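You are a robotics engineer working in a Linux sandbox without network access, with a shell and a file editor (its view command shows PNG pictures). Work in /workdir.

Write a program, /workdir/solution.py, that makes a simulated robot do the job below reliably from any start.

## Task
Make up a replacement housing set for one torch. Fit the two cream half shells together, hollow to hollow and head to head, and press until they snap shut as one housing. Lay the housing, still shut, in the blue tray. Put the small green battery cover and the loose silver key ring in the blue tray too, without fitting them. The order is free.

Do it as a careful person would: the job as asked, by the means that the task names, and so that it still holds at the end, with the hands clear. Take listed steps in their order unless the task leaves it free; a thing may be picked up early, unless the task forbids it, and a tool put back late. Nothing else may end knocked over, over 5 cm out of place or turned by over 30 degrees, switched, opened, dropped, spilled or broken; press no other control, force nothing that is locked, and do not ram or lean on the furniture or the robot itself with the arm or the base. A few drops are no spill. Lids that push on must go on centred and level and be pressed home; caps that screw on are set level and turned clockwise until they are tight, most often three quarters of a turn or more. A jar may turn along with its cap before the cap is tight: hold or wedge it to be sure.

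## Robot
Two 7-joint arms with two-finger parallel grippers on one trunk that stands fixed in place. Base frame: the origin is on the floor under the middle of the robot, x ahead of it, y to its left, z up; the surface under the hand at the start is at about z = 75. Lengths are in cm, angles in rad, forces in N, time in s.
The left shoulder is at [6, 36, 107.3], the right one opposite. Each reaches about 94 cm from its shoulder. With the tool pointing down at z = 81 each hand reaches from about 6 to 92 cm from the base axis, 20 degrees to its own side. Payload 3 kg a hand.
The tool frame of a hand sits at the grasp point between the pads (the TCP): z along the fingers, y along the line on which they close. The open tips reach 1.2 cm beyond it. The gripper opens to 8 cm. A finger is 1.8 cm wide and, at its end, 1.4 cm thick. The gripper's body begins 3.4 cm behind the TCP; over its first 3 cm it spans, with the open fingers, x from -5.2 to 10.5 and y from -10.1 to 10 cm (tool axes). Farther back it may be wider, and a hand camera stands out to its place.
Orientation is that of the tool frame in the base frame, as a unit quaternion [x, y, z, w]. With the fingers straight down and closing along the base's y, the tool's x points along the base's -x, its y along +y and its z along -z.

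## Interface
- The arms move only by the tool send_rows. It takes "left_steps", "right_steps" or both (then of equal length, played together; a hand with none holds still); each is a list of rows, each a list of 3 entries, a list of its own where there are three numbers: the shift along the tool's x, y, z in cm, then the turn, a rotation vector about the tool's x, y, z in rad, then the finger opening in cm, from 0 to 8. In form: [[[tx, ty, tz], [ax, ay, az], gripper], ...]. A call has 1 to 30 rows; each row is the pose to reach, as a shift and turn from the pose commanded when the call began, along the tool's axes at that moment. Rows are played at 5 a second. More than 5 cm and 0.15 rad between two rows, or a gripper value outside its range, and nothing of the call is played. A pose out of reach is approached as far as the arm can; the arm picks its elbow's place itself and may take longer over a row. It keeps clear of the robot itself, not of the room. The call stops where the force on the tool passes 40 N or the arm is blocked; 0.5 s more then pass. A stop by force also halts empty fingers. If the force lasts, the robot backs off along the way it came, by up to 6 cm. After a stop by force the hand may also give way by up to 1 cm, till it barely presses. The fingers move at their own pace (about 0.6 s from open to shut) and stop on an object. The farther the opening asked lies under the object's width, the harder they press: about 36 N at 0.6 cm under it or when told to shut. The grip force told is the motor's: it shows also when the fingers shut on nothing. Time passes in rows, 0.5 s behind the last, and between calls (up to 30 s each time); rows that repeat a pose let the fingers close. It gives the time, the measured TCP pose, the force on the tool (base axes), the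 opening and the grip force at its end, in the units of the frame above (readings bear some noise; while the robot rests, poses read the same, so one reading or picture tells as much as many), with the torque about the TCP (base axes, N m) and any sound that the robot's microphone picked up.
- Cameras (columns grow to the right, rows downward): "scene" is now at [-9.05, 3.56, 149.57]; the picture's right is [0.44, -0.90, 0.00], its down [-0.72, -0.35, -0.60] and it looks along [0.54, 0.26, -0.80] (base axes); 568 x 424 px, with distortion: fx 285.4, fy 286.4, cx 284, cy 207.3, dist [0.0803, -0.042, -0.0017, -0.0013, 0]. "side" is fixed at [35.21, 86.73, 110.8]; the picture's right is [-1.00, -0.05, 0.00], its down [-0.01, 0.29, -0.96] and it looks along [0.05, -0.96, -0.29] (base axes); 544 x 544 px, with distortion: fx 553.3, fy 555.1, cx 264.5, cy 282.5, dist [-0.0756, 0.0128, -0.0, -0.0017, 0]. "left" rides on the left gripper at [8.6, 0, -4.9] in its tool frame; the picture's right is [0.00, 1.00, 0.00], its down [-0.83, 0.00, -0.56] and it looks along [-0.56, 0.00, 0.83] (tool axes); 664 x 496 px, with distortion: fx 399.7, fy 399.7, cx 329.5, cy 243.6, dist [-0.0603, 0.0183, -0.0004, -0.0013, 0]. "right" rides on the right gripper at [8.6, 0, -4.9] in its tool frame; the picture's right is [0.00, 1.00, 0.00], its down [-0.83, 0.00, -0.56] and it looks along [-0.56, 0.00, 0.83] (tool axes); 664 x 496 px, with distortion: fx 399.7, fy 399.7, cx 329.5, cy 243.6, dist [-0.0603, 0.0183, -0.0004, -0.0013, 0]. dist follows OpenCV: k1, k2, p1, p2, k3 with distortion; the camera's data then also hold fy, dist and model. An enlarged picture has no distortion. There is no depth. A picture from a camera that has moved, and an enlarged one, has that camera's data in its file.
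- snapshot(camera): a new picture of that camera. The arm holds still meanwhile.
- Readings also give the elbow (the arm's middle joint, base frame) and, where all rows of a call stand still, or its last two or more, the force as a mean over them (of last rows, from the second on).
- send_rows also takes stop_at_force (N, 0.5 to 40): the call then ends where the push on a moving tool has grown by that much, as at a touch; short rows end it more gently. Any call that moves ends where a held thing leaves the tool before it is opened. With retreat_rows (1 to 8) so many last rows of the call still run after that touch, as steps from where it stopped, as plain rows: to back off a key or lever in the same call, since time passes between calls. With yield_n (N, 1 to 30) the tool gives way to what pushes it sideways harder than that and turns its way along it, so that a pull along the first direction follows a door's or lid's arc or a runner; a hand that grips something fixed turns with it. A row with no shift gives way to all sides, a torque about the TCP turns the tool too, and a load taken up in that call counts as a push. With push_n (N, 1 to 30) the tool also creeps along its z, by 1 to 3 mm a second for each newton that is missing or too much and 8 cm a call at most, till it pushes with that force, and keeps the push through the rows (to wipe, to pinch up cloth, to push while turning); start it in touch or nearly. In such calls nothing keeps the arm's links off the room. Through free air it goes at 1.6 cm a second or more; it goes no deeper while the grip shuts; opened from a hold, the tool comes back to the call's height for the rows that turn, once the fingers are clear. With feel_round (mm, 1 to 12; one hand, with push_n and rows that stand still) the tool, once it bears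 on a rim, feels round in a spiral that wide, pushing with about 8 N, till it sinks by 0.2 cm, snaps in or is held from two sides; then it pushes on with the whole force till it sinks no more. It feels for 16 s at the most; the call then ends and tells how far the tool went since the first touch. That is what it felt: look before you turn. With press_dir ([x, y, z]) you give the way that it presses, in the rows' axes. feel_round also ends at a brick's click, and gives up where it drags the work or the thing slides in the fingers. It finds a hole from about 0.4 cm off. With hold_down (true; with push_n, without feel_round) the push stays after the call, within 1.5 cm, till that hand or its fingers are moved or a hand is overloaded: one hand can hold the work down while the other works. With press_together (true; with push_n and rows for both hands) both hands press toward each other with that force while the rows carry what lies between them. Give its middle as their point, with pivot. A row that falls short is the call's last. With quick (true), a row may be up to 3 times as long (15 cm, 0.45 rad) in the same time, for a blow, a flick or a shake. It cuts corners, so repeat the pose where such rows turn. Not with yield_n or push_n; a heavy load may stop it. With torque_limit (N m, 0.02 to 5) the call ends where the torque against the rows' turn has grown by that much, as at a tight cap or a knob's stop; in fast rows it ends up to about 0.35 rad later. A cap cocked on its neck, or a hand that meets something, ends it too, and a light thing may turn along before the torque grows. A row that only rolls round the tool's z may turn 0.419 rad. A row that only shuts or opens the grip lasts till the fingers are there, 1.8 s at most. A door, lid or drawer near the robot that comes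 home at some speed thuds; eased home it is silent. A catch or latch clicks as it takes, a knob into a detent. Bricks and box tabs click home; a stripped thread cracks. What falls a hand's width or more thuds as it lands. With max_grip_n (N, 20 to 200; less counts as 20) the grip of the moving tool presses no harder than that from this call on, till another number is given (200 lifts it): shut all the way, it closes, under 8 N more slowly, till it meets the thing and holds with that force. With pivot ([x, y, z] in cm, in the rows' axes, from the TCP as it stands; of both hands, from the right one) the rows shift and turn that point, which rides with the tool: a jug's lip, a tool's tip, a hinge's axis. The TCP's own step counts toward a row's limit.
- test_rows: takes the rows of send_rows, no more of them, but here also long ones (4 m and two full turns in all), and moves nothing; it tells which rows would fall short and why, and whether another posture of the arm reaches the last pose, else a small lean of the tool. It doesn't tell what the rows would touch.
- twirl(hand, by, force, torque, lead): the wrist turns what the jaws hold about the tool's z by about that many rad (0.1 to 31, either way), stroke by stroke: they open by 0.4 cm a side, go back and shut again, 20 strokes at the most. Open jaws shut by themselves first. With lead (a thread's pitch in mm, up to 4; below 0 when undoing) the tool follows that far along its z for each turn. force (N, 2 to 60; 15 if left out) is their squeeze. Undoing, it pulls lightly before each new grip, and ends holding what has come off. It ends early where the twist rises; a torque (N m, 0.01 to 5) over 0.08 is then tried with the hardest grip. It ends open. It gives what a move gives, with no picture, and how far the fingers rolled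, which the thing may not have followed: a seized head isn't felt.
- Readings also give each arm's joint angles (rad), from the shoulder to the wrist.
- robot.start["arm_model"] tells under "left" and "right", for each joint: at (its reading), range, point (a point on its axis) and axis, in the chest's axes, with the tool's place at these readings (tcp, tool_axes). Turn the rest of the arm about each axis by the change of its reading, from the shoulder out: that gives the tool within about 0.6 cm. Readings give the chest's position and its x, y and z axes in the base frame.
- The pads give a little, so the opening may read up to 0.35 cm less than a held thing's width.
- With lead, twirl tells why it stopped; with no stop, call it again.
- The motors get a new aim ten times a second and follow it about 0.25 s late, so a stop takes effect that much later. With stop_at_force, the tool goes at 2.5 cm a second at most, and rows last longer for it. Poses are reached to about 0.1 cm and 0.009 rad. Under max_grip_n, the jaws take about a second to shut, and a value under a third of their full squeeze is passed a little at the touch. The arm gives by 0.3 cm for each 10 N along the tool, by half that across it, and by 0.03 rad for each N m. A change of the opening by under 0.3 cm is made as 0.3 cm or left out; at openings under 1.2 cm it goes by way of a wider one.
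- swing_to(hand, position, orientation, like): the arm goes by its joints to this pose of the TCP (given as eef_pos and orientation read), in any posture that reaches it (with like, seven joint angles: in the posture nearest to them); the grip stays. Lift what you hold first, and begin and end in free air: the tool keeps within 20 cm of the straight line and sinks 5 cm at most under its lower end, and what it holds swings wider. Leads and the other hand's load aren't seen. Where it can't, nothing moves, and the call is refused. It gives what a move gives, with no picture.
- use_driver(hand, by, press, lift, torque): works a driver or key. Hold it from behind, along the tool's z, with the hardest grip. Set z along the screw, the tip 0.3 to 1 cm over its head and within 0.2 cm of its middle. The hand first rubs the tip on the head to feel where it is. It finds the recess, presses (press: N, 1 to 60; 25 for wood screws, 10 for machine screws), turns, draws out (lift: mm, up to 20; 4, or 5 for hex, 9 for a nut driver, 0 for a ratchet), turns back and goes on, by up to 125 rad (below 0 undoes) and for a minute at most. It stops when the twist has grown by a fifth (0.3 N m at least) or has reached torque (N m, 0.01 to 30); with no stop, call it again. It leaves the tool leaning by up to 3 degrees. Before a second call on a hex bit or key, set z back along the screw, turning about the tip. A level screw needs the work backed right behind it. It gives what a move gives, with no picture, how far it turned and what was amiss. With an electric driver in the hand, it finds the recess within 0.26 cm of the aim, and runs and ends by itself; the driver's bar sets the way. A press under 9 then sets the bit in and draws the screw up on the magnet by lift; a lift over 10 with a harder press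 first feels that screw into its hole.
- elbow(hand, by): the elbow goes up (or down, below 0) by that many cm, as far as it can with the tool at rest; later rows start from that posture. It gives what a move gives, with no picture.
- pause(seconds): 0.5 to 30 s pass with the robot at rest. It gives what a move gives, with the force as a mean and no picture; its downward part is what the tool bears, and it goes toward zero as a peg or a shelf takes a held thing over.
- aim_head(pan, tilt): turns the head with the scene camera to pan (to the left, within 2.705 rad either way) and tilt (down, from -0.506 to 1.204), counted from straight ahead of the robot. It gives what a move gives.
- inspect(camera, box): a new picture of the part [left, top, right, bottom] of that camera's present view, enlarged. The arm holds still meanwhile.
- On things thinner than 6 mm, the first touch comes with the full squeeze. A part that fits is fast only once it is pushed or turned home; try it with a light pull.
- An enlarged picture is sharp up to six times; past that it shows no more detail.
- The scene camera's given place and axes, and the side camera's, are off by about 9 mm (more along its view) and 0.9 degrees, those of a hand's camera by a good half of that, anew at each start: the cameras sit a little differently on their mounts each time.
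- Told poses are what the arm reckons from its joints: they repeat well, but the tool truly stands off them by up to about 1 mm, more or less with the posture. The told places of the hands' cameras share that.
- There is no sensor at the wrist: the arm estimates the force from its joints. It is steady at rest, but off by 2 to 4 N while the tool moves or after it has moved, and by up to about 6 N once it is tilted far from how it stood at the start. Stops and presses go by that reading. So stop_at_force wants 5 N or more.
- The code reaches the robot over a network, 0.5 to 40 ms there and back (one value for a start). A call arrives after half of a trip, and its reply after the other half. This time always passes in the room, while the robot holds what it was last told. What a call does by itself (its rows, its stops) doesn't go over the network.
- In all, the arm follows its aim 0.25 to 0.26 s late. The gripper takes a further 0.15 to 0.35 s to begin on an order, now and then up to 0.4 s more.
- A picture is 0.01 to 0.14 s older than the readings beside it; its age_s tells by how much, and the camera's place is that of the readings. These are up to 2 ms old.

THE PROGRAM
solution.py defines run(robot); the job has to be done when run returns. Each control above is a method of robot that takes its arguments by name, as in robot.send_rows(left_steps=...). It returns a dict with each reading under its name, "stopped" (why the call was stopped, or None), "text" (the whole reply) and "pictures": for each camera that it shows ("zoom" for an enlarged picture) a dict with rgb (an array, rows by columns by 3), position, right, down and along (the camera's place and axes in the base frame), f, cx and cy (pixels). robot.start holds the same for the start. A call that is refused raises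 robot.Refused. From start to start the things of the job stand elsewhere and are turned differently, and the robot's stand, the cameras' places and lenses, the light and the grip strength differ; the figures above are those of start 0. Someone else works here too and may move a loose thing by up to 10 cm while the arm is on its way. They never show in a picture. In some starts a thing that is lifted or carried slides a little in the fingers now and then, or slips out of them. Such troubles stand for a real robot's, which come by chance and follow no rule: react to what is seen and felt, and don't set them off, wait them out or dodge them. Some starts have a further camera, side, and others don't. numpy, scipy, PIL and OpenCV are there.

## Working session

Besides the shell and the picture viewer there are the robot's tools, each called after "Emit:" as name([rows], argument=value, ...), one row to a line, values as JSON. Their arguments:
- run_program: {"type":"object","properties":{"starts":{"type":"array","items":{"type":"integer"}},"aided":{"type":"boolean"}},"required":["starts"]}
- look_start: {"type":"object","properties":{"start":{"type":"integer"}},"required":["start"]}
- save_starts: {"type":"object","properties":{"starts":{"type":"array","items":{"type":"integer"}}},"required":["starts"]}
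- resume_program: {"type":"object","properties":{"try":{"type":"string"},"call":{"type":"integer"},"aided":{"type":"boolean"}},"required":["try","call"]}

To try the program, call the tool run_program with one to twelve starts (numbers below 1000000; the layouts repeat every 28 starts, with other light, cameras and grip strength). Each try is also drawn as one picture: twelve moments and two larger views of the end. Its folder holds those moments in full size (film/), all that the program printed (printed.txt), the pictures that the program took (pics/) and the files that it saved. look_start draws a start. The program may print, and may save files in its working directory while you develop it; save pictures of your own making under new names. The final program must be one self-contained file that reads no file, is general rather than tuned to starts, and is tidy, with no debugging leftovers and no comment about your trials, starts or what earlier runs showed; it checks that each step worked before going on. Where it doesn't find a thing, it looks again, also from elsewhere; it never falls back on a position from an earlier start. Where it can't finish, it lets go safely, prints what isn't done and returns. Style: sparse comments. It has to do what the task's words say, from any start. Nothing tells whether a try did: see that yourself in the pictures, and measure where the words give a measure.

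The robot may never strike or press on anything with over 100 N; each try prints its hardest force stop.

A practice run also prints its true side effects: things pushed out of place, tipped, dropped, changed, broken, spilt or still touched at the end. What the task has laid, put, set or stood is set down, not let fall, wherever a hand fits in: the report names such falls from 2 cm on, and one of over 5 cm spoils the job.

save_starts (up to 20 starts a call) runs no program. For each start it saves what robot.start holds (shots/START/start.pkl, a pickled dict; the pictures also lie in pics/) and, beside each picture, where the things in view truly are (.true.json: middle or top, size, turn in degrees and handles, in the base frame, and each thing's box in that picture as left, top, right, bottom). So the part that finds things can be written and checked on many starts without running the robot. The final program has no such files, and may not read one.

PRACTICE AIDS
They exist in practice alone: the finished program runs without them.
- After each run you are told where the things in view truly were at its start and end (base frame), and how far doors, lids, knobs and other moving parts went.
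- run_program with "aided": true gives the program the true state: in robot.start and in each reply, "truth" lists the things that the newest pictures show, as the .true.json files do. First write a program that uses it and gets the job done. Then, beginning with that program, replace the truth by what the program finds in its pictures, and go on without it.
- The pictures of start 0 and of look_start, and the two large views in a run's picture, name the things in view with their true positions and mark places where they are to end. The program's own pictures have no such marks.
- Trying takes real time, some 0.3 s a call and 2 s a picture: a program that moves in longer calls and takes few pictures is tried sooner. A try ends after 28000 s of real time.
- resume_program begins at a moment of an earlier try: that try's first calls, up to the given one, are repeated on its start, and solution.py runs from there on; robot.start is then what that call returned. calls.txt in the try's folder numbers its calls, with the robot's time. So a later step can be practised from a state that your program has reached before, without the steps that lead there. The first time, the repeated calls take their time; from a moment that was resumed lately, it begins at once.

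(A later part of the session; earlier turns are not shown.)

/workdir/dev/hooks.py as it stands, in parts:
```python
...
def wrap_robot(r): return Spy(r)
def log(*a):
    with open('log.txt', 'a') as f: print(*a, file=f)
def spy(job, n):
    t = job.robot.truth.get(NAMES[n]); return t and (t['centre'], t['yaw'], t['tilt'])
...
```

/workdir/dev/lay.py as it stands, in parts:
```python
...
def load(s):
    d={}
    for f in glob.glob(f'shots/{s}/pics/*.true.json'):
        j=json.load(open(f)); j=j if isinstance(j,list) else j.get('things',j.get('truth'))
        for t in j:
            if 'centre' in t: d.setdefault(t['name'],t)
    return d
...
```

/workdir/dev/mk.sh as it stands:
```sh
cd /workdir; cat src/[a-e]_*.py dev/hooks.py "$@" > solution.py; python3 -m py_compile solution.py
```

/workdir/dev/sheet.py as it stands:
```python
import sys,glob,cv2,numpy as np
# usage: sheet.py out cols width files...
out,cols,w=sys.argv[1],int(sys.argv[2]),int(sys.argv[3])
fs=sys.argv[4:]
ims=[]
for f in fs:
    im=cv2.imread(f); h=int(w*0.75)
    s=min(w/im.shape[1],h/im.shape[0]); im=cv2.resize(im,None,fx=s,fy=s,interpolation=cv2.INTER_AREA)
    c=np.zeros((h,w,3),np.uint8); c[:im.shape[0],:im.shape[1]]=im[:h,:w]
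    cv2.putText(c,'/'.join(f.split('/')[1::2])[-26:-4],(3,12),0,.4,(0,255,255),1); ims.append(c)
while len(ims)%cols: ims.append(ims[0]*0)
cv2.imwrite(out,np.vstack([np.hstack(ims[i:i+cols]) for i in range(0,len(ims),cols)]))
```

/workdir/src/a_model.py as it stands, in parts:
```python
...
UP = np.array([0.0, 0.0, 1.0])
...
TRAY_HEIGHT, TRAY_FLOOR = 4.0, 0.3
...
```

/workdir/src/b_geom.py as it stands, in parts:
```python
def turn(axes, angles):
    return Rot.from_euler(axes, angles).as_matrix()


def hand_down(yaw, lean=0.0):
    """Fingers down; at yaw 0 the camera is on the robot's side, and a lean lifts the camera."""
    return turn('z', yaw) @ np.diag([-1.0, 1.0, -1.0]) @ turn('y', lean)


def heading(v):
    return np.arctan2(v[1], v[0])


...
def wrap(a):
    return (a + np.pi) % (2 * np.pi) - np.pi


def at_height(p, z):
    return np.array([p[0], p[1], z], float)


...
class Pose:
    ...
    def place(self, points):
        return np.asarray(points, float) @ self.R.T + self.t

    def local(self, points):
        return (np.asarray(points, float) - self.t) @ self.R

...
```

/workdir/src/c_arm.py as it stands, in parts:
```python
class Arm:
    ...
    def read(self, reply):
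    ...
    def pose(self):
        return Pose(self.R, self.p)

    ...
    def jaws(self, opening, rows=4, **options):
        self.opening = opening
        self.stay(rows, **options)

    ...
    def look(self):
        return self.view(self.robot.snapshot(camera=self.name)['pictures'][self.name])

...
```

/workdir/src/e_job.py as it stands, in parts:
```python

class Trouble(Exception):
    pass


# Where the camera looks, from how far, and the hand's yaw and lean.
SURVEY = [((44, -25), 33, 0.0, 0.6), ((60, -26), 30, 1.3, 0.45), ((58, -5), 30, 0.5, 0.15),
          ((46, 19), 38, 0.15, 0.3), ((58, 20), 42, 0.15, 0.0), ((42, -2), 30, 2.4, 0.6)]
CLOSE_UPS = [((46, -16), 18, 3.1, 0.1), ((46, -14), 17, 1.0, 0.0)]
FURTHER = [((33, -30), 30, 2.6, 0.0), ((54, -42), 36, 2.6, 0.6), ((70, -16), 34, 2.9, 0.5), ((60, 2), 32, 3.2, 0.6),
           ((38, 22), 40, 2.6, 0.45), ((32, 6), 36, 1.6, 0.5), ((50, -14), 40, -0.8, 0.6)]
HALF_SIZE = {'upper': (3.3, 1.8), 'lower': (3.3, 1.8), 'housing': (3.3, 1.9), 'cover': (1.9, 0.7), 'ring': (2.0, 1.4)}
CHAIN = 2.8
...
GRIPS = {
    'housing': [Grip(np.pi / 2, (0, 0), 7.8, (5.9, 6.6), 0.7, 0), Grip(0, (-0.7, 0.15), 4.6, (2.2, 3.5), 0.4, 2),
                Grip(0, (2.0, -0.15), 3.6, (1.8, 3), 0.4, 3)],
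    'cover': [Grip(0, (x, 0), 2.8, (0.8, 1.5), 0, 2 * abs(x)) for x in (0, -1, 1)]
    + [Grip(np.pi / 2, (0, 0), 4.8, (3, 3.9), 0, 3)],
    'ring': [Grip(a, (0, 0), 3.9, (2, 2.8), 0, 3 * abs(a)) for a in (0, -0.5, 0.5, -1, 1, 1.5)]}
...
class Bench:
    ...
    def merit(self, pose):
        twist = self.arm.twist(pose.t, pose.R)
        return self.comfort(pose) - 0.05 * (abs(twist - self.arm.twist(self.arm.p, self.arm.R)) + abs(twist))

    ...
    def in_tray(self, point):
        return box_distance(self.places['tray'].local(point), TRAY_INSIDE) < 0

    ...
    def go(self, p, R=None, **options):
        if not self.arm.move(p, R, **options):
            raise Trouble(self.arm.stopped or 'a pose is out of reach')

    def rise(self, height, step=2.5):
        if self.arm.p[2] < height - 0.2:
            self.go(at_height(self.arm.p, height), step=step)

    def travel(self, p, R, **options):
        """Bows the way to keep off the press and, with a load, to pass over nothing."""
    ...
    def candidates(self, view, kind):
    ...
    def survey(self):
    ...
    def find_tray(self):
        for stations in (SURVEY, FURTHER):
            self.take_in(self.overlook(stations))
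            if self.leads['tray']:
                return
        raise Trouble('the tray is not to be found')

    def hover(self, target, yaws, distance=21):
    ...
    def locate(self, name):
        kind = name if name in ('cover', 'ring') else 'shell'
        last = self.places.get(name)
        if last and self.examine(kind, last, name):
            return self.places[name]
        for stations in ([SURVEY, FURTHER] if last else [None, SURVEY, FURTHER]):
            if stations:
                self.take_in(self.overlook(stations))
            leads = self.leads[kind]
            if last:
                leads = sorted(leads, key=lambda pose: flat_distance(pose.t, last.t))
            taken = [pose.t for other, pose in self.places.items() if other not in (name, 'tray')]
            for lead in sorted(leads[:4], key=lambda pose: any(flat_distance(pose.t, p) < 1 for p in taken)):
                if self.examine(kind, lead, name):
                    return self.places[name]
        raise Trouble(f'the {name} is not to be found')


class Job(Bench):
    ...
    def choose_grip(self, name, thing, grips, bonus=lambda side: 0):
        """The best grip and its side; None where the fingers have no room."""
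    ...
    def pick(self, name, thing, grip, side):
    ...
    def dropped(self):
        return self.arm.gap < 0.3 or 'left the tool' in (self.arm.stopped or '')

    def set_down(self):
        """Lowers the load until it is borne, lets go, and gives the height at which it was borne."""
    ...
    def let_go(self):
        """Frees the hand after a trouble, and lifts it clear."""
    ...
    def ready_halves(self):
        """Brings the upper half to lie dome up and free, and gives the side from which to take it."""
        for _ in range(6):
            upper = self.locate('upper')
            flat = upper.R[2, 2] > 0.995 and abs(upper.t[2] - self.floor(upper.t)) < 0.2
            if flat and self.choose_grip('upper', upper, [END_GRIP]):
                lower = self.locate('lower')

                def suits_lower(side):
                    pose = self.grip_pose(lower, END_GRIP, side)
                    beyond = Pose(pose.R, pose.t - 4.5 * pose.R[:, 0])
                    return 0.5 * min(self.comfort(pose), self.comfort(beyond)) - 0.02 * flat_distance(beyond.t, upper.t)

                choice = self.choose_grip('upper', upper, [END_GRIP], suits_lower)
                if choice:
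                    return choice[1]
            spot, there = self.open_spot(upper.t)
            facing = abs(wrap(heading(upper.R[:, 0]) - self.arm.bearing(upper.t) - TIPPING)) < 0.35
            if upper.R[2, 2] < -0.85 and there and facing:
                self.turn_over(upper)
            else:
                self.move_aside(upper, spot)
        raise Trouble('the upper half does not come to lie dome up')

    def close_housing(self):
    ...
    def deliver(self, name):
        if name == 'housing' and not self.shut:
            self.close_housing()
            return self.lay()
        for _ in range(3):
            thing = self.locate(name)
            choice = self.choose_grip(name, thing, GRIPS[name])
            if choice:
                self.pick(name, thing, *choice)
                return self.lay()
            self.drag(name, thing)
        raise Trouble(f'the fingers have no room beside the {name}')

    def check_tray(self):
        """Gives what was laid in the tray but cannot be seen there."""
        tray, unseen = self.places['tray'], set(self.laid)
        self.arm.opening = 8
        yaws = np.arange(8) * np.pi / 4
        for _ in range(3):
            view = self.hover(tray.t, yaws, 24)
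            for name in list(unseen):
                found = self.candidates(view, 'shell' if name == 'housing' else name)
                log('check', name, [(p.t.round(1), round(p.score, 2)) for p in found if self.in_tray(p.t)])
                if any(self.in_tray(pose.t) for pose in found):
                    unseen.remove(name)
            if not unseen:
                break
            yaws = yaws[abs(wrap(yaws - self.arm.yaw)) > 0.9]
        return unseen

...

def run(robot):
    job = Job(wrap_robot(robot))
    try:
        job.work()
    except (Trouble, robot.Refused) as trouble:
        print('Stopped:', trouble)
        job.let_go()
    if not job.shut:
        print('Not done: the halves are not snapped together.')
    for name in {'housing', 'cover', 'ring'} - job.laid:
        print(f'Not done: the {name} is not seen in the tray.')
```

```bash
cd /workdir; python3 - <<'EOF'
p='src/e_job.py'; s=open(p).read()
s=s.replace('''class Trouble(Exception):
    pass

''','''class Trouble(Exception):
    """A step has failed; the cost is taken from the patience left for the thing in hand."""

    def __init__(self, why, cost=2):
        super().__init__(why)
        self.cost = cost

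''')
s=s.replace("raise Trouble(f'the {name} is not to be found')","raise Trouble(f'the {name} is not to be found', 10)")
s=s.replace("raise Trouble('the tray is not to be found')","raise Trouble('the tray is not to be found', 10)")
s=s.replace("raise Trouble('the upper half does not come to lie dome up')","raise Trouble('the upper half does not come to lie dome up', 6)")
s=s.replace("raise Trouble(f'the fingers have no room beside the {name}')","raise Trouble(f'the fingers have no room beside the {name}', 10)")
s=s.replace("raise Trouble(self.arm.stopped or 'a pose is out of reach')","raise Trouble(self.arm.stopped or 'a pose is out of reach', 1 if self.dropped() else 3)")
a=s.index("    def check_tray(self):"); b=s.index("def run(robot):")
s=s[:a]+'''    def persist(self, name):
        patience = 20
        while patience > 0 and name not in self.laid:
            try:
                self.deliver(name)
            except (Trouble, self.robot.Refused) as trouble:
                print('Trying again:', trouble)
                log('TROUBLE', trouble, self.robot.n, self.arm.p)
                patience -= getattr(trouble, 'cost', 5)
                self.let_go()

    def seen_in_tray(self):
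        tray, seen = self.places['tray'], set()
        self.arm.opening = 8
        yaws = np.arange(8) * np.pi / 4
        for _ in range(3):
            view = self.hover(tray.t, yaws, 24)
            for name in set(PARTS) - seen:
                found = self.candidates(view, 'shell' if name == 'housing' else name)
                log('check', name, [(p.t.round(1), round(p.score, 2)) for p in found if self.in_tray(p.t)])
                if any(self.in_tray(pose.t) for pose in found) and (self.shut or name != 'housing'):
                    seen.add(name)
            if len(seen) == len(PARTS):
                break
            yaws = yaws[abs(wrap(yaws - self.arm.yaw)) > 0.9]
        return seen

    def work(self):
        self.survey()
        for _ in range(2):
            for name in PARTS:
                self.persist(name)
            self.laid = self.seen_in_tray()
            if len(self.laid) == len(PARTS):
                return


'''+s[b:]
s=s.replace("{'housing', 'cover', 'ring'} - job.laid","sorted(set(PARTS) - job.laid)")
s=s.replace("HALF_SIZE = {","PARTS = ('housing', 'cover', 'ring')\nHALF_SIZE = {")
open(p,'w').write(s)
EOF
cat > dev/s3.py <<'EOF'

def drop(job, name, where, yaw=0, h=0):
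    arm = job.arm; t = job.places['tray']
    log('=====', name, where, yaw, job.robot.n)
    try:
        if name == 'housing' and not job.shut: job.close_housing()
        else:
            thing = job.locate(name); job.pick(name, thing, *job.choose_grip(name, thing, GRIPS[name]))
        z = job.top + job.load.hang + TRAY_HEIGHT + 0.6 + h
        job.rise(z)
        p = at_height(t.place([*where, 0]), z) if where else at_height((46, -14), z)
        R = max((hand_down(heading(t.R[:, 0]) + yaw + k) for k in (0, np.pi)), key=lambda R: job.merit(Pose(R, p)))
        job.travel(p, R)
        job.places[name] = arm.pose @ job.load.held
        arm.jaws(8, 5); job.load = None
    except Trouble as e:
        log('SCRAMBLE TROUBLE', e)
    job.let_go(); job.laid.discard(name)
    job.persist(name)
    arm.look(); log('END', name in job.laid, job.robot.n, spy(job, name), t.local(np.array(spy(job, name)[0])), spy(job, 'upper') if name == 'housing' else '')
def run(robot):
    job = Job(wrap_robot(robot)); job.survey()
    for a in [('housing', None), ('housing', (7.0, 0), 0.3), ('housing', (5.8, 5), 0), ('housing', (0, 8.3), 1.2), ('cover', None), ('cover', (6.6, 0), 0), ('cover', (5.6, 7), 0.2),
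              ('ring', (5.4, -7.4), 0, 2), ('ring', (6.6, 0), 0, 2)]:
        drop(job, *a)
    log(job.seen_in_tray())
EOF
sh dev/mk.sh dev/s3.py
```

```text
(no output)
```

Emit:
run_program(starts=[0], aided=true)

```text
start 0: the program ran to its end; ended at 702 s after 460 calls; force stops 0; side effects: none; picture: runs/028_start0/film.png
truly, at the start (base frame, cm): lower shell middle [42.2, -9.7, 75.7], turned 148.0 degrees; blue parts tray top [37.8, 18.3, 75.3], turned -134.0 degrees; battery cover middle [59.9, -0.7, 75.2], turned -172.0 degrees; blue parts tray middle [37.8, 18.3, 77.0], turned -134.0 degrees; key ring middle [55.2, -6.7, 75.1], turned 157.0 degrees; press lever middle [63.9, 31.2, 100.2], turned to -0.0 degrees (shut 0.0, open 100.0); press ram middle [69.0, 27.0, 91.0], slid to -0.0 (shut 0.0, open 5.2); screw jar middle [56.0, 46.0, 78.0], turned 90.0 degrees; torch button middle [63.0, 41.2, 76.4], slid to -0.0 (shut 0.0, open 0.1); torch middle [64.0, 42.0, 76.2], turned 159.0 degrees; tester power slider middle [80.3, 44.9, 81.7], slid to 0.0 (shut 0.0, open 1.0); light module middle [68.4, -16.1, 75.7], turned -131.0 degrees; light module middle [68.1, -22.0, 75.5], turned -96.0 degrees; light tester middle [86.0, 42.0, 78.1], turned 90.0 degrees; mating upper half middle [47.8, 2.0, 75.7], turned 90.0 degrees; light module middle [71.6, -17.7, 75.7], turned -106.0 degrees
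truly, at the end (base frame, cm): lower shell middle [35.8, 16.1, 77.1], turned 129.0 degrees; blue parts tray top [38.3, 18.4, 75.3], turned -134.0 degrees; battery cover middle [42.8, 17.8, 75.6], turned 45.0 degrees; blue parts tray middle [38.3, 18.4, 77.0], turned -134.0 degrees; key ring middle [38.0, 21.6, 75.5], turned -2.0 degrees; mating upper half middle [35.4, 15.8, 76.0], turned 129.0 degrees; press lever middle [63.9, 31.2, 100.2], turned to -0.0 degrees (shut 0.0, open 100.0); press ram middle [69.0, 27.0, 91.0], slid to -0.0 (shut 0.0, open 5.2); steel parts dish middle [40.0, 52.0, 76.7], turned 90.0 degrees; screw jar middle [56.0, 46.0, 78.0], turned 90.0 degrees; torch button middle [63.0, 41.2, 76.4], slid to -0.0 (shut 0.0, open 0.1); pliers middle [39.9, 63.8, 75.8], turned 180.0 degrees; torch middle [64.0, 42.0, 76.2], turned 159.0 degrees
truly, parts that move: press lever turns from 0 (shut) to 100 (open) degrees: -0 at the start, -0 to -0 on the way, -0 at the end; press ram slides from 0 (shut) to 52 (open) mm: -0 at the start, -0 to -0 on the way, -0 at the end; torch button slides from 0 (shut) to 1 (open) mm: -0 at the start, -0 to -0 on the way, -0 at the end; tester power slider slides from 0 (shut) to 10 (open) mm: 0 at the start, 0 to 0 on the way, 0 at the end
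Trying again: the housing has moved
Trying again: the housing has moved
Trying again: the housing has moved
Trying again: the housing has moved
Trying again: the ring is not held
Trying again: stopped in row 8 (right hand): the held thing left the tool; the commanded pose is now the measured one
Trying again: stopped in row 3 (right hand): the held thing left the tool; the commanded pose is now the measured one
Trying again: the fingers did not reach the bench beside the ring
Trying again: the fingers did not reach the bench beside the ring
```

```bash
cd /workdir; grep -E '^(=====|END|TROUBLE|SCRAMBLE|drag|pick|check|UNT| on|\{)' runs/028_start0/log.txt | cut -c1-170
```

```text
{'tray': [([37.7, 18.3], 0.87)], 'shell': [([47.7, 2.0], 0.88), ([42.1, -9.6], 0.85), ([47.7, -0.3], 0.59)], 'cover': [([59.6, -0.8], 0.99)], 'ring': [([55.1, -6.7], 1.0)
===== housing None 0 18
pick upper [47.817  2.004 75.007] [90.  0.  0.] 0 1 ([47.8, 2.0, 75.7], 90.0, 0)
TROUBLE the housing has moved 60 [ 45.79 -14.47  79.46]
TROUBLE the housing has moved 68 [ 45.82 -14.55  79.39]
TROUBLE the housing has moved 76 [ 45.83 -14.59  79.42]
TROUBLE the housing has moved 84 [ 45.87 -14.59  79.35]
pick housing [ 45.952 -14.625  75.702] [140.   0.   0.] 0 1 ([45.9, -14.6, 75.7], 139.0, 22)
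END True 107 ([41.1, 19.1, 76.1], 136.0, 22) [ 2.941 -1.898  1.077] ([40.8, 18.8, 77.2], 136.0, 22)
===== housing (7.0, 0) 0.3 107
pick housing [41.252 19.128 75.702] [140.   0.   0.] 0 1 ([41.1, 19.1, 76.1], 136.0, 22)
pick housing [36.251 20.092 75.702] [-60.   0.   0.] 0 0 ([36.4, 19.3, 77.1], 119.0, 158)
END True 143 ([35.3, 16.0, 77.1], 133.0, 158) [-3.312  0.137  2.079] ([34.9, 15.7, 76.0], 133.0, 158)
===== housing (5.8, 5) 0 143
pick housing [35.075 16.217 75.702] [130.   0.   0.] 0 1 ([35.3, 16.0, 77.1], 133.0, 158)
pick housing [36.348 23.683 75.702] [140.   0. 180.] 3 0 ([36.6, 23.8, 77.1], 145.0, 158)
END True 178 ([42.2, 16.6, 77.1], 48.0, 158) [ 1.901 -4.423  2.079] ([41.9, 16.9, 76.0], 48.0, 158)
===== housing (0, 8.3) 1.2 178
pick housing [41.667 17.179 75.702] [ 50.   0. 180.] 2 0 ([42.2, 16.6, 77.1], 48.0, 158)
pick housing [35.758 21.838 75.702] [90.  0.  0.] 0 1 ([35.7, 21.5, 77.1], 83.0, 158)
END True 211 ([35.6, 16.0, 77.1], 129.0, 158) [-3.104 -0.079  2.079] ([35.2, 15.7, 76.0], 129.0, 158)
===== cover None 0 211
pick cover [59.596 -0.728 75.002] [-171.2    0.     0. ] 0 1 ([59.9, -0.7, 75.2], -172.0, 0)
pick cover [ 46.017 -13.804  75.002] [45.1  0.   0. ] 0 0 ([46.3, -13.6, 75.2], -135.0, 0)
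END True 248 ([42.9, 17.9, 75.6], -134.0, 0) [ 3.323 -4.028  0.578] 
===== cover (6.6, 0) 0 248
pick cover [42.761 17.86  75.002] [46.7  0.   0. ] 0 0 ([42.9, 17.9, 75.6], -134.0, 0)
pick cover [38.125 18.448 75.002] [-143.1    0.     0. ] 2 1 ([37.7, 18.0, 75.6], 38.0, 0)
END True 284 ([41.5, 17.9, 75.6], 47.0, 0) [ 2.353 -3.018  0.578] 
===== cover (5.6, 7) 0.2 284
pick cover [41.503 18.012 75.002] [46.9  0.   0. ] 0 0 ([41.5, 17.9, 75.6], 47.0, 0)
drag cover [35.384 26.454 75.002] [ 0.593 -0.805  0.   ] 0.47257052220289264 ([35.4, 26.4, 75.6], 66.0, 0)
 on [-0.059  0.06   0.578] [ 0.4 -0.4  0.7]
pick cover [37.424 23.721 75.002] [65.9  0.   0. ] 0 0 ([37.4, 23.6, 75.6], 66.0, 0)
END True 325 ([42.7, 17.7, 75.6], 46.0, 0) [ 3.04  -4.022  0.578] 
===== ring (5.4, -7.4) 0 325
pick ring [55.069 -6.676 75.002] [-69.8   0.    0. ] 0 1 ([55.2, -6.7, 75.1], 157.0, 0)
SCRAMBLE TROUBLE the ring is not held
pick ring [56.003 -7.586 75.002] [-66.7   0.    0. ] 0 1 ([56.1, -7.6, 75.1], 132.0, 2)
END True 355 ([38.2, 21.7, 75.5], 64.0, 1) [2.807 1.994 0.476] 
===== ring (6.6, 0) 0 355
pick ring [38.194 21.833 75.002] [82.9  0.   0. ] 0 0 ([38.2, 21.7, 75.5], 64.0, 1)
SCRAMBLE TROUBLE stopped in row 4 (right hand): the held thing left the tool; the commanded pose is now the measured one
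pick ring [37.134 21.016 75.002] [-77.9   0.    0. ] 1.5 1 ([37.1, 20.6, 75.5], 45.0, 180)
TROUBLE the ring is not held 386 [38.38 21.88 77.8 ]
pick ring [38.335 21.553 75.002] [-46.7   0.    0. ] 1.5 1 ([38.3, 21.4, 75.7], -23.0, 170)
TROUBLE stopped in row 8 (right hand): the held thing left the tool; the commanded pose is now the measured one 398 [38.4  21.84 80.97]
pick ring [36.321 20.886 75.002] [36.8  0.   0. ] 0 0 ([36.0, 20.6, 75.5], 15.0, 1)
TROUBLE stopped in row 3 (right hand): the held thing left the tool; the commanded pose is now the measured one 413 [38.2  21.79 80.85]
pick ring [36.565 20.562 75.002] [39.3  0.   0. ] 0 0 ([36.2, 20.3, 75.5], -37.0, 2)
TROUBLE the fingers did not reach the bench beside the ring 423 [36.6  20.58 76.98]
pick ring [36.714 20.483 75.002] [37.  0.  0.] 0 0 ([36.3, 20.2, 75.5], -35.0, 1)
TROUBLE the fingers did not reach the bench beside the ring 433 [36.76 20.55 76.97]
pick ring [36.808 20.295 75.002] [32.5  0.   0. ] 0 0 ([36.5, 20.1, 75.5], -32.0, 2)
END True 457 ([38.0, 21.6, 75.5], -2.0, 1) [2.596 2.069 0.476] 
check housing [(array([35.5, 16.2, 75.7]), np.float32(0.68))]
check ring [(array([38. , 21.8, 75. ]), 1)]
check cover [(array([42.8, 17.9, 75. ]), np.float64(0.85))]
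{'ring', 'housing', 'cover'}
```

```bash
cd /workdir; R=runs/028_start0; awk '($1>=330 && $1<=338)||($1>=363&&$1<=368)||($1>=381&&$1<=386)||($1>=393&&$1<=398)||($1>=408&&$1<=413)||($1>=420&&$1<=423)' $R/trace.txt | sed -E 's/\[[^]]*\] (\[[^]]*\])?//2' | cut -c1-150; ls $R/pics | grep png | tr '\n' ' ' | sed 's/.png//g'
```

```text
330 504.9 [55.1 -6.7 79.4] [ 0.18  0.57  0.33  2.11 -0.37  0.52 -1.14] 3.92 [ 0.3 -1.1 -0.2]
332 506.7 [55.1 -6.7 76.7] [ 0.21  0.63  0.3   2.09 -0.4   0.48 -1.12] 3.92 [-0.7  0.6  0.3]
333 509.6 [55.1 -6.7 76.2] [ 0.21  0.64  0.3   2.08 -0.4   0.47 -1.11] 3.92 stopped in row 11 (right hand): the force on the tool changed by as much a
334 512.3 [55.2 -6.6 76.2] [ 0.21  0.65  0.3   2.08 -0.4   0.47 -1.12] 2.36 [-0.3 -0.2 -0.5]
335 514.0 [55.1 -6.6 77.8] [ 0.19  0.61  0.32  2.1  -0.38  0.49 -1.13] 1.78 stopped in row 7 (right hand): the held thing left the tool; the commanded
336 515.1 [55.1 -6.6 77.8] [ 0.19  0.61  0.32  2.1  -0.38  0.49 -1.13] 2.52 [ 0.7  0.6 -0.2]
337 516.5 [55.1 -6.7 85. ] [ 0.13  0.44  0.4   2.14 -0.29  0.61 -1.19] 2.52 [ 0.3 -1.4 -1.7]
338 518.2 [55.1 -6.7 85. ] [ 0.13  0.44  0.4   2.13 -0.29  0.61 -1.19] 8.0 [ 0.1 -1.4 -1.7]
363 557.8 [38.2 21.8 77. ] [ 0.8   0.81  0.28  1.72 -0.34  0.66 -0.18] 3.88 [ 0.4 -0.4 -0.4]
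364 558.7 [38.2 21.8 77. ] [ 0.8   0.81  0.28  1.72 -0.34  0.66 -0.18] 3.88 [-0.1 -0.4 -0.9]
365 561.6 [38.2 21.9 76.6] [ 0.8   0.82  0.28  1.71 -0.34  0.66 -0.18] 3.88 stopped in row 12 (right hand): the force on the tool changed by as much a
366 564.6 [38.2 21.9 76.6] [ 0.8   0.82  0.28  1.71 -0.34  0.66 -0.18] 2.38 [ 0.3  0.3 -0.9]
367 566.5 [38.2 21.9 78.1] [ 0.8   0.79  0.29  1.73 -0.33  0.68 -0.18] 2.38 [-0.7 -0.6 -2.3]
368 567.5 [38.2 21.8 83. ] [ 0.77  0.69  0.32  1.76 -0.3   0.74 -0.2 ] 2.38 [-0.2 -1.8 -1.5]
381 586.4 [37.1 21.  76.6] [ 0.83  0.78  0.26  1.78 -0.31  0.62 -0.02] 2.44 [-1.3  0.7 -1. ]
382 588.3 [37.1 21.  78.1] [ 0.82  0.75  0.26  1.79 -0.3   0.64 -0.02] 2.44 [-0.3  0.5 -0.8]
383 589.9 [37.1 20.9 81. ] [ 0.8   0.69  0.28  1.81 -0.29  0.68 -0.03] 2.44 [-0.2 -1.6 -2.1]
384 591.9 [38.4 21.8 80.9] [ 0.88  0.72  0.19  1.75 -0.19  0.7   0.38] 2.44 [ 0.7 -1.1 -0.2]
386 593.8 [38.4 21.9 77.8] [ 0.89  0.78  0.18  1.73 -0.2   0.66  0.38] 1.48 stopped in row 7 (right hand): the held thing left the tool; the commanded
393 605.9 [38.3 21.6 77. ] [ 0.74  0.82  0.34  1.72 -0.41  0.67 -0.52] 4.0 [-0.1 -0.1 -0.1]
394 608.6 [38.4 21.6 76.6] [ 0.74  0.83  0.34  1.72 -0.41  0.66 -0.52] 4.0 stopped in row 11 (right hand): the force on the tool changed by as much as
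395 611.5 [38.3 21.6 76.6] [ 0.74  0.83  0.34  1.72 -0.41  0.66 -0.52] 2.36 [-0.3 -0.3  0.4]
396 613.5 [38.4 21.6 78.1] [ 0.74  0.8   0.35  1.73 -0.4   0.68 -0.52] 2.36 [-0.3 -0.4 -2. ]
397 615.0 [38.3 21.6 80.9] [ 0.72  0.74  0.37  1.75 -0.38  0.72 -0.54] 2.36 [-0.5 -1.1 -1.1]
398 617.4 [38.4 21.8 81. ] [ 0.88  0.71  0.19  1.75 -0.19  0.7   0.33] 0.36 stopped in row 8 (right hand): the held thing left the tool; the commanded
408 631.1 [36.3 20.8 77. ] [ 0.94  0.75  0.15  1.81 -0.19  0.59  0.56] 3.9 [ 0.  -0.7 -1.6]
409 633.6 [36.3 20.9 76.6] [ 0.94  0.76  0.15  1.8  -0.19  0.59  0.56] 3.9 stopped in row 10 (right hand): the force on the tool changed by as much as
410 636.3 [36.3 20.9 76.6] [ 0.94  0.76  0.15  1.81 -0.19  0.59  0.56] 2.38 [-0.1  0.1 -0.9]
411 638.3 [36.3 20.9 78.2] [ 0.93  0.72  0.16  1.82 -0.18  0.61  0.56] 2.38 [ 0.  -0.7 -1.2]
412 639.9 [36.4 20.9 81. ] [ 0.92  0.67  0.17  1.83 -0.17  0.65  0.55] 2.38 [-0.4 -1.1 -0.5]
413 640.7 [38.2 21.8 80.8] [ 0.88  0.72  0.2   1.74 -0.2   0.7   0.38] 1.28 stopped in row 3 (right hand): the held thing left the tool; the commanded
420 649.8 [36.1 20.4 79.7] [ 0.91  0.68  0.18  1.85 -0.19  0.62  0.52] 3.9 [ 1.   0.1 -0.8]
422 651.6 [36.6 20.5 77.1] [ 0.91  0.75  0.17  1.82 -0.2   0.6   0.51] 3.9 [-0.7 -0.5 -1.4]
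423 653.2 [36.6 20.6 77. ] [ 0.92  0.75  0.16  1.81 -0.2   0.6   0.51] 3.9 stopped in row 5 (right hand): the force on the tool changed by as much as 
000_left 000_right 000_scene 000_side 005_right 007_right 010_right 012_right 014_right 017_right 019_right 022_right 025_right 026_zoom 028_right 029_zoom 033_zoom 044_zoom 045_zoom 069_right 073_right 079_right 082_right 088_right 091_right 097_right 100_right 106_right 110_right 121_right 127_right 131_right 147_right 149_right 152_right 162_right 168_right 171_right 189_right 202_right 207_right 210_right 227_right 230_right 238_right 244_right 247_right 250_zoom 268_right 271_zoom 279_right 284_right 287_right 302_right 304_right 307_zoom 317_right 322_right 325_right 340_right 350_right 361_right 366_right 369_right 372_zoom 382_right 385_zoom 393_right 398_right 401_right 418_right 421_zoom 429_right 436_right 448_right 452_zoom 464_right 467_zoom 474_right 478_zoom 485_right 488_zoom 499_right 505_right 508_right 
```

```bash
cd /workdir; P=runs/028_start0/pics; python3 dev/sheet.py dev/m.png 4 330 $P/073_right.png $P/110_right.png $P/372_zoom.png $P/385_zoom.png $P/421_zoom.png $P/429_right.png $P/452_zoom.png $P/467_zoom.png $P/474_right.png $P/478_zoom.png $P/488_zoom.png $P/508_right.png
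```

```text
(no output)
```

View /workdir/dev/m.png

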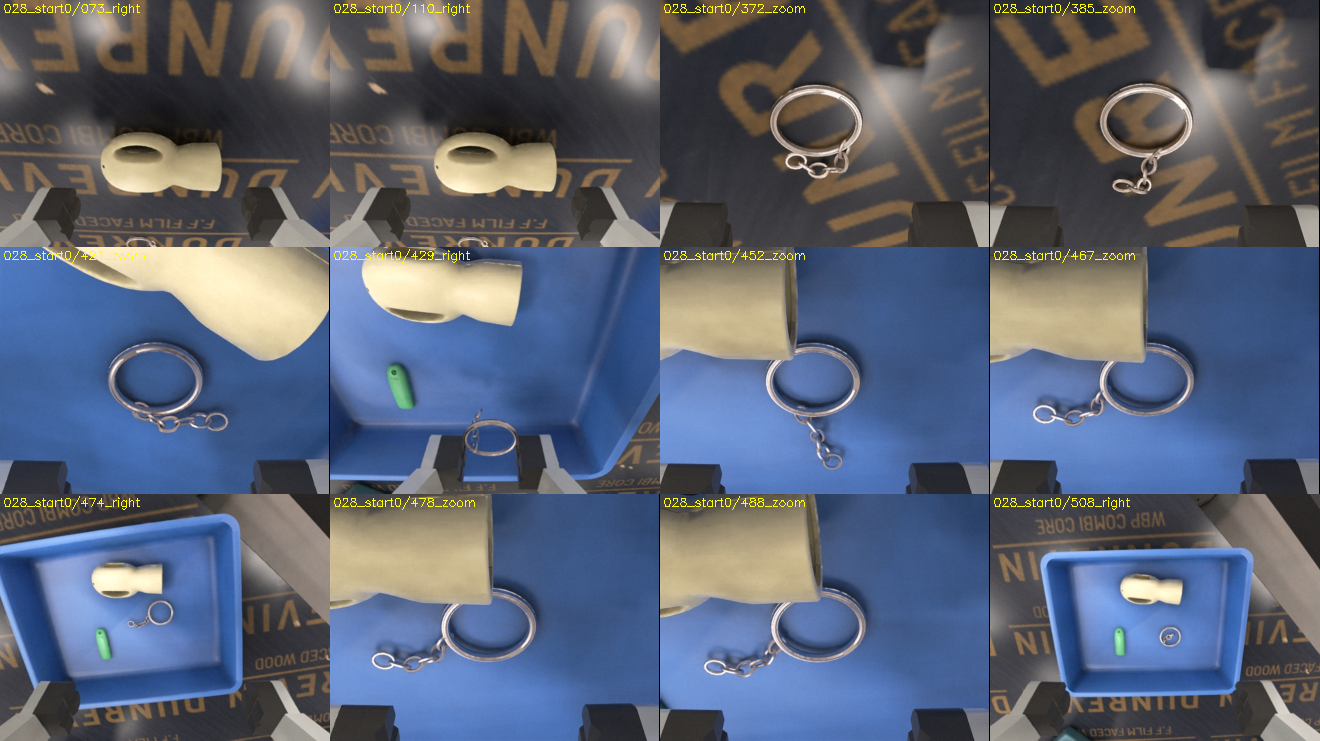

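```bash
cd /workdir; cat > dev/s4.py <<'EOF'

def run(robot):
    global CARRY_GRIP
    job = Job(wrap_robot(robot)); job.survey(); arm = job.arm
    for k in range(10):
        name = 'ring'
        CARRY_GRIP = (20, 200)[k % 2]
        try:
            thing = job.locate(name); job.pick(name, thing, *job.choose_grip(name, thing, GRIPS[name]))
            p, g = arm.p.copy(), arm.gap
            job.go(p + 3 * UP, step=0.8)
            job.go(p + 3 * UP + [-8, 0, 0], step=2); job.go(p + 3 * UP, step=2)
            job.go(p + 3 * UP + [-8, 0, 0], turn('z', 0.5) @ arm.R, step=2); job.go(p + 3 * UP, turn('z', -0.5) @ arm.R, step=2)
            g2 = arm.gap
            job.set_down()
            log('RES', CARRY_GRIP, 'ok', g, g2)
        except Trouble as e:
            log('RES', CARRY_GRIP, 'TROUBLE', str(e)[:70], job.robot.n); job.let_go()
EOF
sh dev/mk.sh dev/s4.py
```

```text
(no output)
```

Emit:
run_program(starts=[0,2,5,7], aided=true)

```text
start 0: the program ran to its end; ended at 651 s after 319 calls; force stops 0; side effects: key ring was let fall 4 cm into its place; picture: runs/029_start0/film.png
truly, at the start (base frame, cm): lower shell middle [42.2, -9.7, 75.7], turned 148.0 degrees; blue parts tray top [37.8, 18.3, 75.3], turned -134.0 degrees; battery cover middle [59.9, -0.7, 75.2], turned -172.0 degrees; blue parts tray middle [37.8, 18.3, 77.0], turned -134.0 degrees; key ring middle [55.2, -6.7, 75.1], turned 157.0 degrees; press lever middle [63.9, 31.2, 100.2], turned to -0.0 degrees (shut 0.0, open 100.0); press ram middle [69.0, 27.0, 91.0], slid to -0.0 (shut 0.0, open 5.2); screw jar middle [56.0, 46.0, 78.0], turned 90.0 degrees; torch button middle [63.0, 41.2, 76.4], slid to -0.0 (shut 0.0, open 0.1); torch middle [64.0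, 42.0, 76.2], turned 159.0 degrees; tester power slider middle [80.3, 44.9, 81.7], slid to 0.0 (shut 0.0, open 1.0); light module middle [68.4, -16.1, 75.7], turned -131.0 degrees; light module middle [68.1, -22.0, 75.5], turned -96.0 degrees; light tester middle [86.0, 42.0, 78.1], turned 90.0 degrees; mating upper half middle [47.8, 2.0, 75.7], turned 90.0 degrees; light module middle [71.6, -17.7, 75.7], turned -106.0 degrees
truly, at the end (base frame, cm): lower shell middle [42.2, -9.7, 75.7], turned 148.0 degrees; blue parts tray top [37.8, 18.3, 75.3], turned -134.0 degrees; battery cover middle [59.9, -0.7, 75.2], turned -172.0 degrees; blue parts tray middle [37.8, 18.3, 77.0], turned -134.0 degrees; key ring middle [47.1, -7.0, 75.3], turned -128.0 degrees; light module middle [68.4, -16.1, 75.7], turned -131.0 degrees; light module middle [68.1, -22.0, 75.5], turned -96.0 degrees; light module middle [71.6, -17.7, 75.7], turned -106.0 degrees; steel parts dish middle [40.0, 52.0, 76.7], turned 90.0 degrees; light module middle [72.3, -20.5, 75.7], turned 59.0 degrees; mating upper half middle [47.8, 2.0, 75.7], turned 90.0 degrees; light module middle [72.0, -25.9, 75.5], turned -80.0 degrees; light module middle [76.3, -18.7, 75.7], turned -144.0 degrees; pliers middle [39.9, 63.8, 75.8], turned 180.0 degrees; light module middle [76.5, -22.5, 75.7], turned -95.0 degrees; light module middle [78.0, -16.3, 75.8], turned -68.0 degrees
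truly, parts that move: press lever turns from 0 (shut) to 100 (open) degrees: -0 at the start, -0 to -0 on the way, -0 at the end; press ram slides from 0 (shut) to 52 (open) mm: -0 at the start, -0 to -0 on the way, -0 at the end; torch button slides from 0 (shut) to 1 (open) mm: -0 at the start, -0 to -0 on the way, -0 at the end; tester power slider slides from 0 (shut) to 10 (open) mm: 0 at the start, 0 to 0 on the way, 0 at the end; tuck box lid turns from 0 (shut) to 150 (open) degrees: -0 at the start, -0 to -0 on the way, -0 at the end

start 2: the program ran to its end; ended at 341 s after 213 calls; force stops 0; side effects: none; picture: runs/029_start2/film.png
truly, at the start (base frame, cm): lower shell middle [34.5, 1.9, 75.7], turned -36.0 degrees; blue parts tray top [35.9, 26.6, 75.3], turned 40.0 degrees; battery cover middle [61.6, -22.3, 75.2], turned -140.0 degrees; blue parts tray middle [35.9, 26.6, 77.0], turned 40.0 degrees; key ring middle [60.6, -28.3, 75.1], turned -29.0 degrees; press lever middle [63.9, 26.2, 100.2], turned to -0.0 degrees (shut 0.0, open 100.0); press ram middle [69.0, 22.0, 91.0], slid to -0.0 (shut 0.0, open 5.2); torch button middle [63.0, 36.2, 76.4], slid to -0.0 (shut 0.0, open 0.1); torch middle [64.0, 37.0, 76.2], turned 159.0 degrees; screw jar middle [56.0, 41.0, 78.0], turned 90.0 degrees; light module middle [68.1, -27.0, 75.5], turned -96.0 degrees; light module middle [68.4, -21.1, 75.7], turned -131.0 degrees; light module middle [72.3, -25.5, 75.7], turned 59.0 degrees; light module middle [71.6, -22.7, 75.7], turned -106.0 degrees; tester power slider middle [80.3, 39.9, 81.7], slid to 0.0 (shut 0.0, open 1.0); light module middle [72.0, -30.9, 75.5], turned -80.0 degrees
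truly, at the end (base frame, cm): lower shell middle [34.5, 1.9, 75.7], turned -36.0 degrees; blue parts tray top [35.9, 26.6, 75.3], turned 40.0 degrees; battery cover middle [61.6, -22.3, 75.2], turned -140.0 degrees; blue parts tray middle [35.9, 26.6, 77.0], turned 40.0 degrees; key ring middle [49.1, -27.1, 75.3], turned -71.0 degrees; light module middle [68.1, -27.0, 75.5], turned -96.0 degrees; light module middle [68.4, -21.1, 75.7], turned -131.0 degrees; light module middle [71.6, -22.7, 75.7], turned -106.0 degrees; light module middle [72.3, -25.5, 75.7], turned 59.0 degrees; light module middle [72.0, -30.9, 75.5], turned -80.0 degrees; mating upper half middle [47.8, -3.0, 75.7], turned 90.0 degrees; torch middle [67.8, -45.2, 76.2], turned 64.0 degrees; light module middle [76.5, -27.5, 75.7], turned -95.0 degrees; light module middle [76.3, -23.7, 75.7], turned -144.0 degrees; light module middle [78.0, -21.3, 75.8], turned -68.0 degrees; light module middle [77.7, -35.7, 75.7], turned -17.0 degrees
truly, parts that move: press lever turns from 0 (shut) to 100 (open) degrees: -0 at the start, -0 to -0 on the way, -0 at the end; press ram slides from 0 (shut) to 52 (open) mm: -0 at the start, -0 to -0 on the way, -0 at the end; torch button slides from 0 (shut) to 1 (open) mm: -0 at the start, -0 to -0 on the way, -0 at the end; tester power slider slides from 0 (shut) to 10 (open) mm: 0 at the start, 0 to 0 on the way, 0 at the end; module switch slides from 0 (shut) to 0 (open) mm: -0 at the start, -0 to -0 on the way, -0 at the end

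start 5: the program ran to its end; ended at 688 s after 343 calls; force stops 0; side effects: none; picture: runs/029_start5/film.png
truly, at the start (base frame, cm): lower shell middle [42.5, -36.4, 75.7], turned 54.0 degrees; blue parts tray top [49.9, 16.7, 75.3], turned 41.0 degrees; battery cover middle [60.9, -8.8, 75.2], turned 75.0 degrees; blue parts tray middle [49.9, 16.7, 77.0], turned 41.0 degrees; key ring middle [64.2, -20.2, 75.1], turned -120.0 degrees; press lever middle [68.9, 26.2, 100.2], turned to -0.0 degrees (shut 0.0, open 100.0); press ram middle [74.0, 22.0, 91.0], slid to -0.0 (shut 0.0, open 5.2); screw jar middle [61.0, 41.0, 78.0], turned 90.0 degrees; torch button middle [68.0, 36.3, 76.4], slid to -0.0 (shut 0.0, open 0.1); torch middle [69.0, 37.0, 76.2], turned 159.0 degrees; mating upper half middle [52.8, -3.0, 75.7], turned 90.0 degrees; light module middle [73.1, -26.9, 75.5], turned -96.0 degrees; steel parts dish middle [45.0, 47.0, 76.7], turned 90.0 degrees; torch middle [72.8, -45.2, 76.2], turned 64.0 degrees; light module middle [73.4, -21.1, 75.7], turned -131.0 degrees; light module middle [77.0, -30.9, 75.5], turned -80.0 degrees
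truly, at the end (base frame, cm): lower shell middle [42.5, -36.4, 75.7], turned 54.0 degrees; blue parts tray top [49.9, 16.7, 75.3], turned 41.0 degrees; battery cover middle [60.9, -8.8, 75.2], turned 75.0 degrees; blue parts tray middle [49.9, 16.7, 77.0], turned 41.0 degrees; key ring middle [64.3, -20.1, 75.1], turned -107.0 degrees; mating upper half middle [52.8, -3.0, 75.7], turned 90.0 degrees; light module middle [73.4, -21.1, 75.7], turned -131.0 degrees; light module middle [73.1, -26.9, 75.5], turned -96.0 degrees; steel parts dish middle [45.0, 47.0, 76.7], turned 90.0 degrees; light module middle [76.6, -22.7, 75.7], turned -106.0 degrees; light module middle [77.3, -25.5, 75.7], turned 59.0 degrees; pliers middle [44.9, 58.8, 75.8], turned -180.0 degrees; light module middle [77.0, -30.9, 75.5], turned -80.0 degrees; light module middle [81.3, -23.7, 75.7], turned -144.0 degrees; light module middle [83.0, -21.3, 75.8], turned -68.0 degrees; light module middle [81.5, -27.5, 75.7], turned -95.0 degrees
truly, parts that move: press lever turns from 0 (shut) to 100 (open) degrees: -0 at the start, -0 to -0 on the way, -0 at the end; press ram slides from 0 (shut) to 52 (open) mm: -0 at the start, -0 to -0 on the way, -0 at the end; torch button slides from 0 (shut) to 1 (open) mm: -0 at the start, -0 to -0 on the way, -0 at the end; module switch slides from 0 (shut) to 0 (open) mm: -0 at the start, -0 to -0 on the way, -0 at the end

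start 7: the program ran to its end; ended at 604 s after 311 calls; force stops 0; side effects: none; picture: runs/029_start7/film.png
truly, at the start (base frame, cm): lower shell middle [47.9, -11.0, 75.7], turned 13.0 degrees; blue parts tray top [47.0, 16.1, 75.3], turned 135.0 degrees; battery cover middle [69.2, -9.3, 75.2], turned -138.0 degrees; blue parts tray middle [47.0, 16.1, 77.0], turned 135.0 degrees; key ring middle [68.1, -22.5, 75.1], turned -165.0 degrees; press lever middle [73.9, 21.2, 100.2], turned to -0.0 degrees (shut 0.0, open 100.0); press ram middle [79.0, 17.0, 91.0], slid to -0.0 (shut 0.0, open 5.2); screw jar middle [66.0, 36.0, 78.0], turned 90.0 degrees; mating upper half middle [57.8, -8.0, 75.7], turned 90.0 degrees; torch button middle [73.0, 31.2, 76.4], slid to -0.0 (shut 0.0, open 0.1); steel parts dish middle [50.0, 42.0, 76.7], turned 90.0 degrees; torch middle [74.0, 32.0, 76.2], turned 159.0 degrees; light module middle [78.4, -26.1, 75.7], turned -131.0 degrees; light module middle [78.1, -32.0, 75.5], turned -96.0 degrees; light module middle [81.6, -27.7, 75.7], turned -106.0 degrees; light module middle [82.3, -30.5, 75.7], turned 59.0 degrees
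truly, at the end (base frame, cm): lower shell middle [47.9, -11.0, 75.7], turned 13.0 degrees; blue parts tray top [47.0, 16.1, 75.3], turned 135.0 degrees; battery cover middle [69.2, -9.3, 75.2], turned -138.0 degrees; blue parts tray middle [47.0, 16.1, 77.0], turned 135.0 degrees; key ring middle [67.9, -22.1, 75.1], turned -159.0 degrees; mating upper half middle [57.8, -8.0, 75.7], turned 90.0 degrees; light module middle [78.4, -26.1, 75.7], turned -131.0 degrees; light module middle [78.1, -32.0, 75.5], turned -96.0 degrees; pliers middle [49.9, 53.8, 75.8], turned 180.0 degrees; steel parts dish middle [50.0, 42.0, 76.7], turned 90.0 degrees; light module middle [81.6, -27.7, 75.7], turned -106.0 degrees; press lever middle [73.9, 21.2, 100.2], turned to -0.0 degrees (shut 0.0, open 100.0); light module middle [82.3, -30.5, 75.7], turned 59.0 degrees
truly, parts that move: press lever turns from 0 (shut) to 100 (open) degrees: -0 at the start, -0 to -0 on the way, -0 at the end; press ram slides from 0 (shut) to 52 (open) mm: -0 at the start, -0 to -0 on the way, -0 at the end; torch button slides from 0 (shut) to 1 (open) mm: -0 at the start, -0 to -0 on the way, -0 at the end; module switch slides from 0 (shut) to 0 (open) mm: -0 at the start, -0 to -0 on the way, -0 at the end
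```

```bash
cd /workdir; for d in runs/029_*; do echo $d; grep RES $d/log.txt | cut -c5-100 | tr '\n' '|'; echo; done
```

```text
runs/029_start0
20 TROUBLE stopped in row 3 (right hand): the held thing left the tool; the comma 31|200 TROUBLE the ring has moved 41|20 TROUBLE the ring is not to be found 75|200 TROUBLE the ring is not to be found 109|20 TROUBLE the ring is not to be found 143|200 TROUBLE the ring is not to be found 177|20 TROUBLE the ring is not to be found 214|200 TROUBLE the ring is not to be found 248|20 TROUBLE the ring is not to be found 282|200 TROUBLE the ring is not to be found 316|
runs/029_start2
20 TROUBLE stopped in row 4 (right hand): the held thing left the tool; the comma 33|200 ok 2.32 2.32|20 ok 2.4 2.4|200 ok 2.4 2.4|20 ok 2.36 2.36|200 ok 2.4 2.4|20 ok 2.48 2.48|200 TROUBLE stopped in row 5 (right hand): the held thing left the tool; the comma 176|20 TROUBLE stopped in row 4 (right hand): the held thing left the tool; the comma 192|200 ok 2.36 2.36|
runs/029_start5
20 ok 2.45 2.45|200 ok 2.33 2.33|20 TROUBLE the ring is not to be found 95|200 TROUBLE the ring is not to be found 130|20 TROUBLE the ring is not to be found 165|200 TROUBLE the ring is not to be found 200|20 TROUBLE the ring is not to be found 235|200 TROUBLE the ring is not to be found 270|20 TROUBLE the ring is not to be found 305|200 TROUBLE the ring is not to be found 340|
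runs/029_start7
20 ok 2.44 2.44|200 ok 2.42 2.42|20 ok 2.37 2.37|200 ok 2.34 2.34|20 TROUBLE the ring is not to be found 133|200 TROUBLE the ring is not to be found 168|20 TROUBLE the ring is not to be found 203|200 TROUBLE the ring is not to be found 238|20 TROUBLE the ring is not to be found 273|200 TROUBLE the ring is not to be found 308|
```

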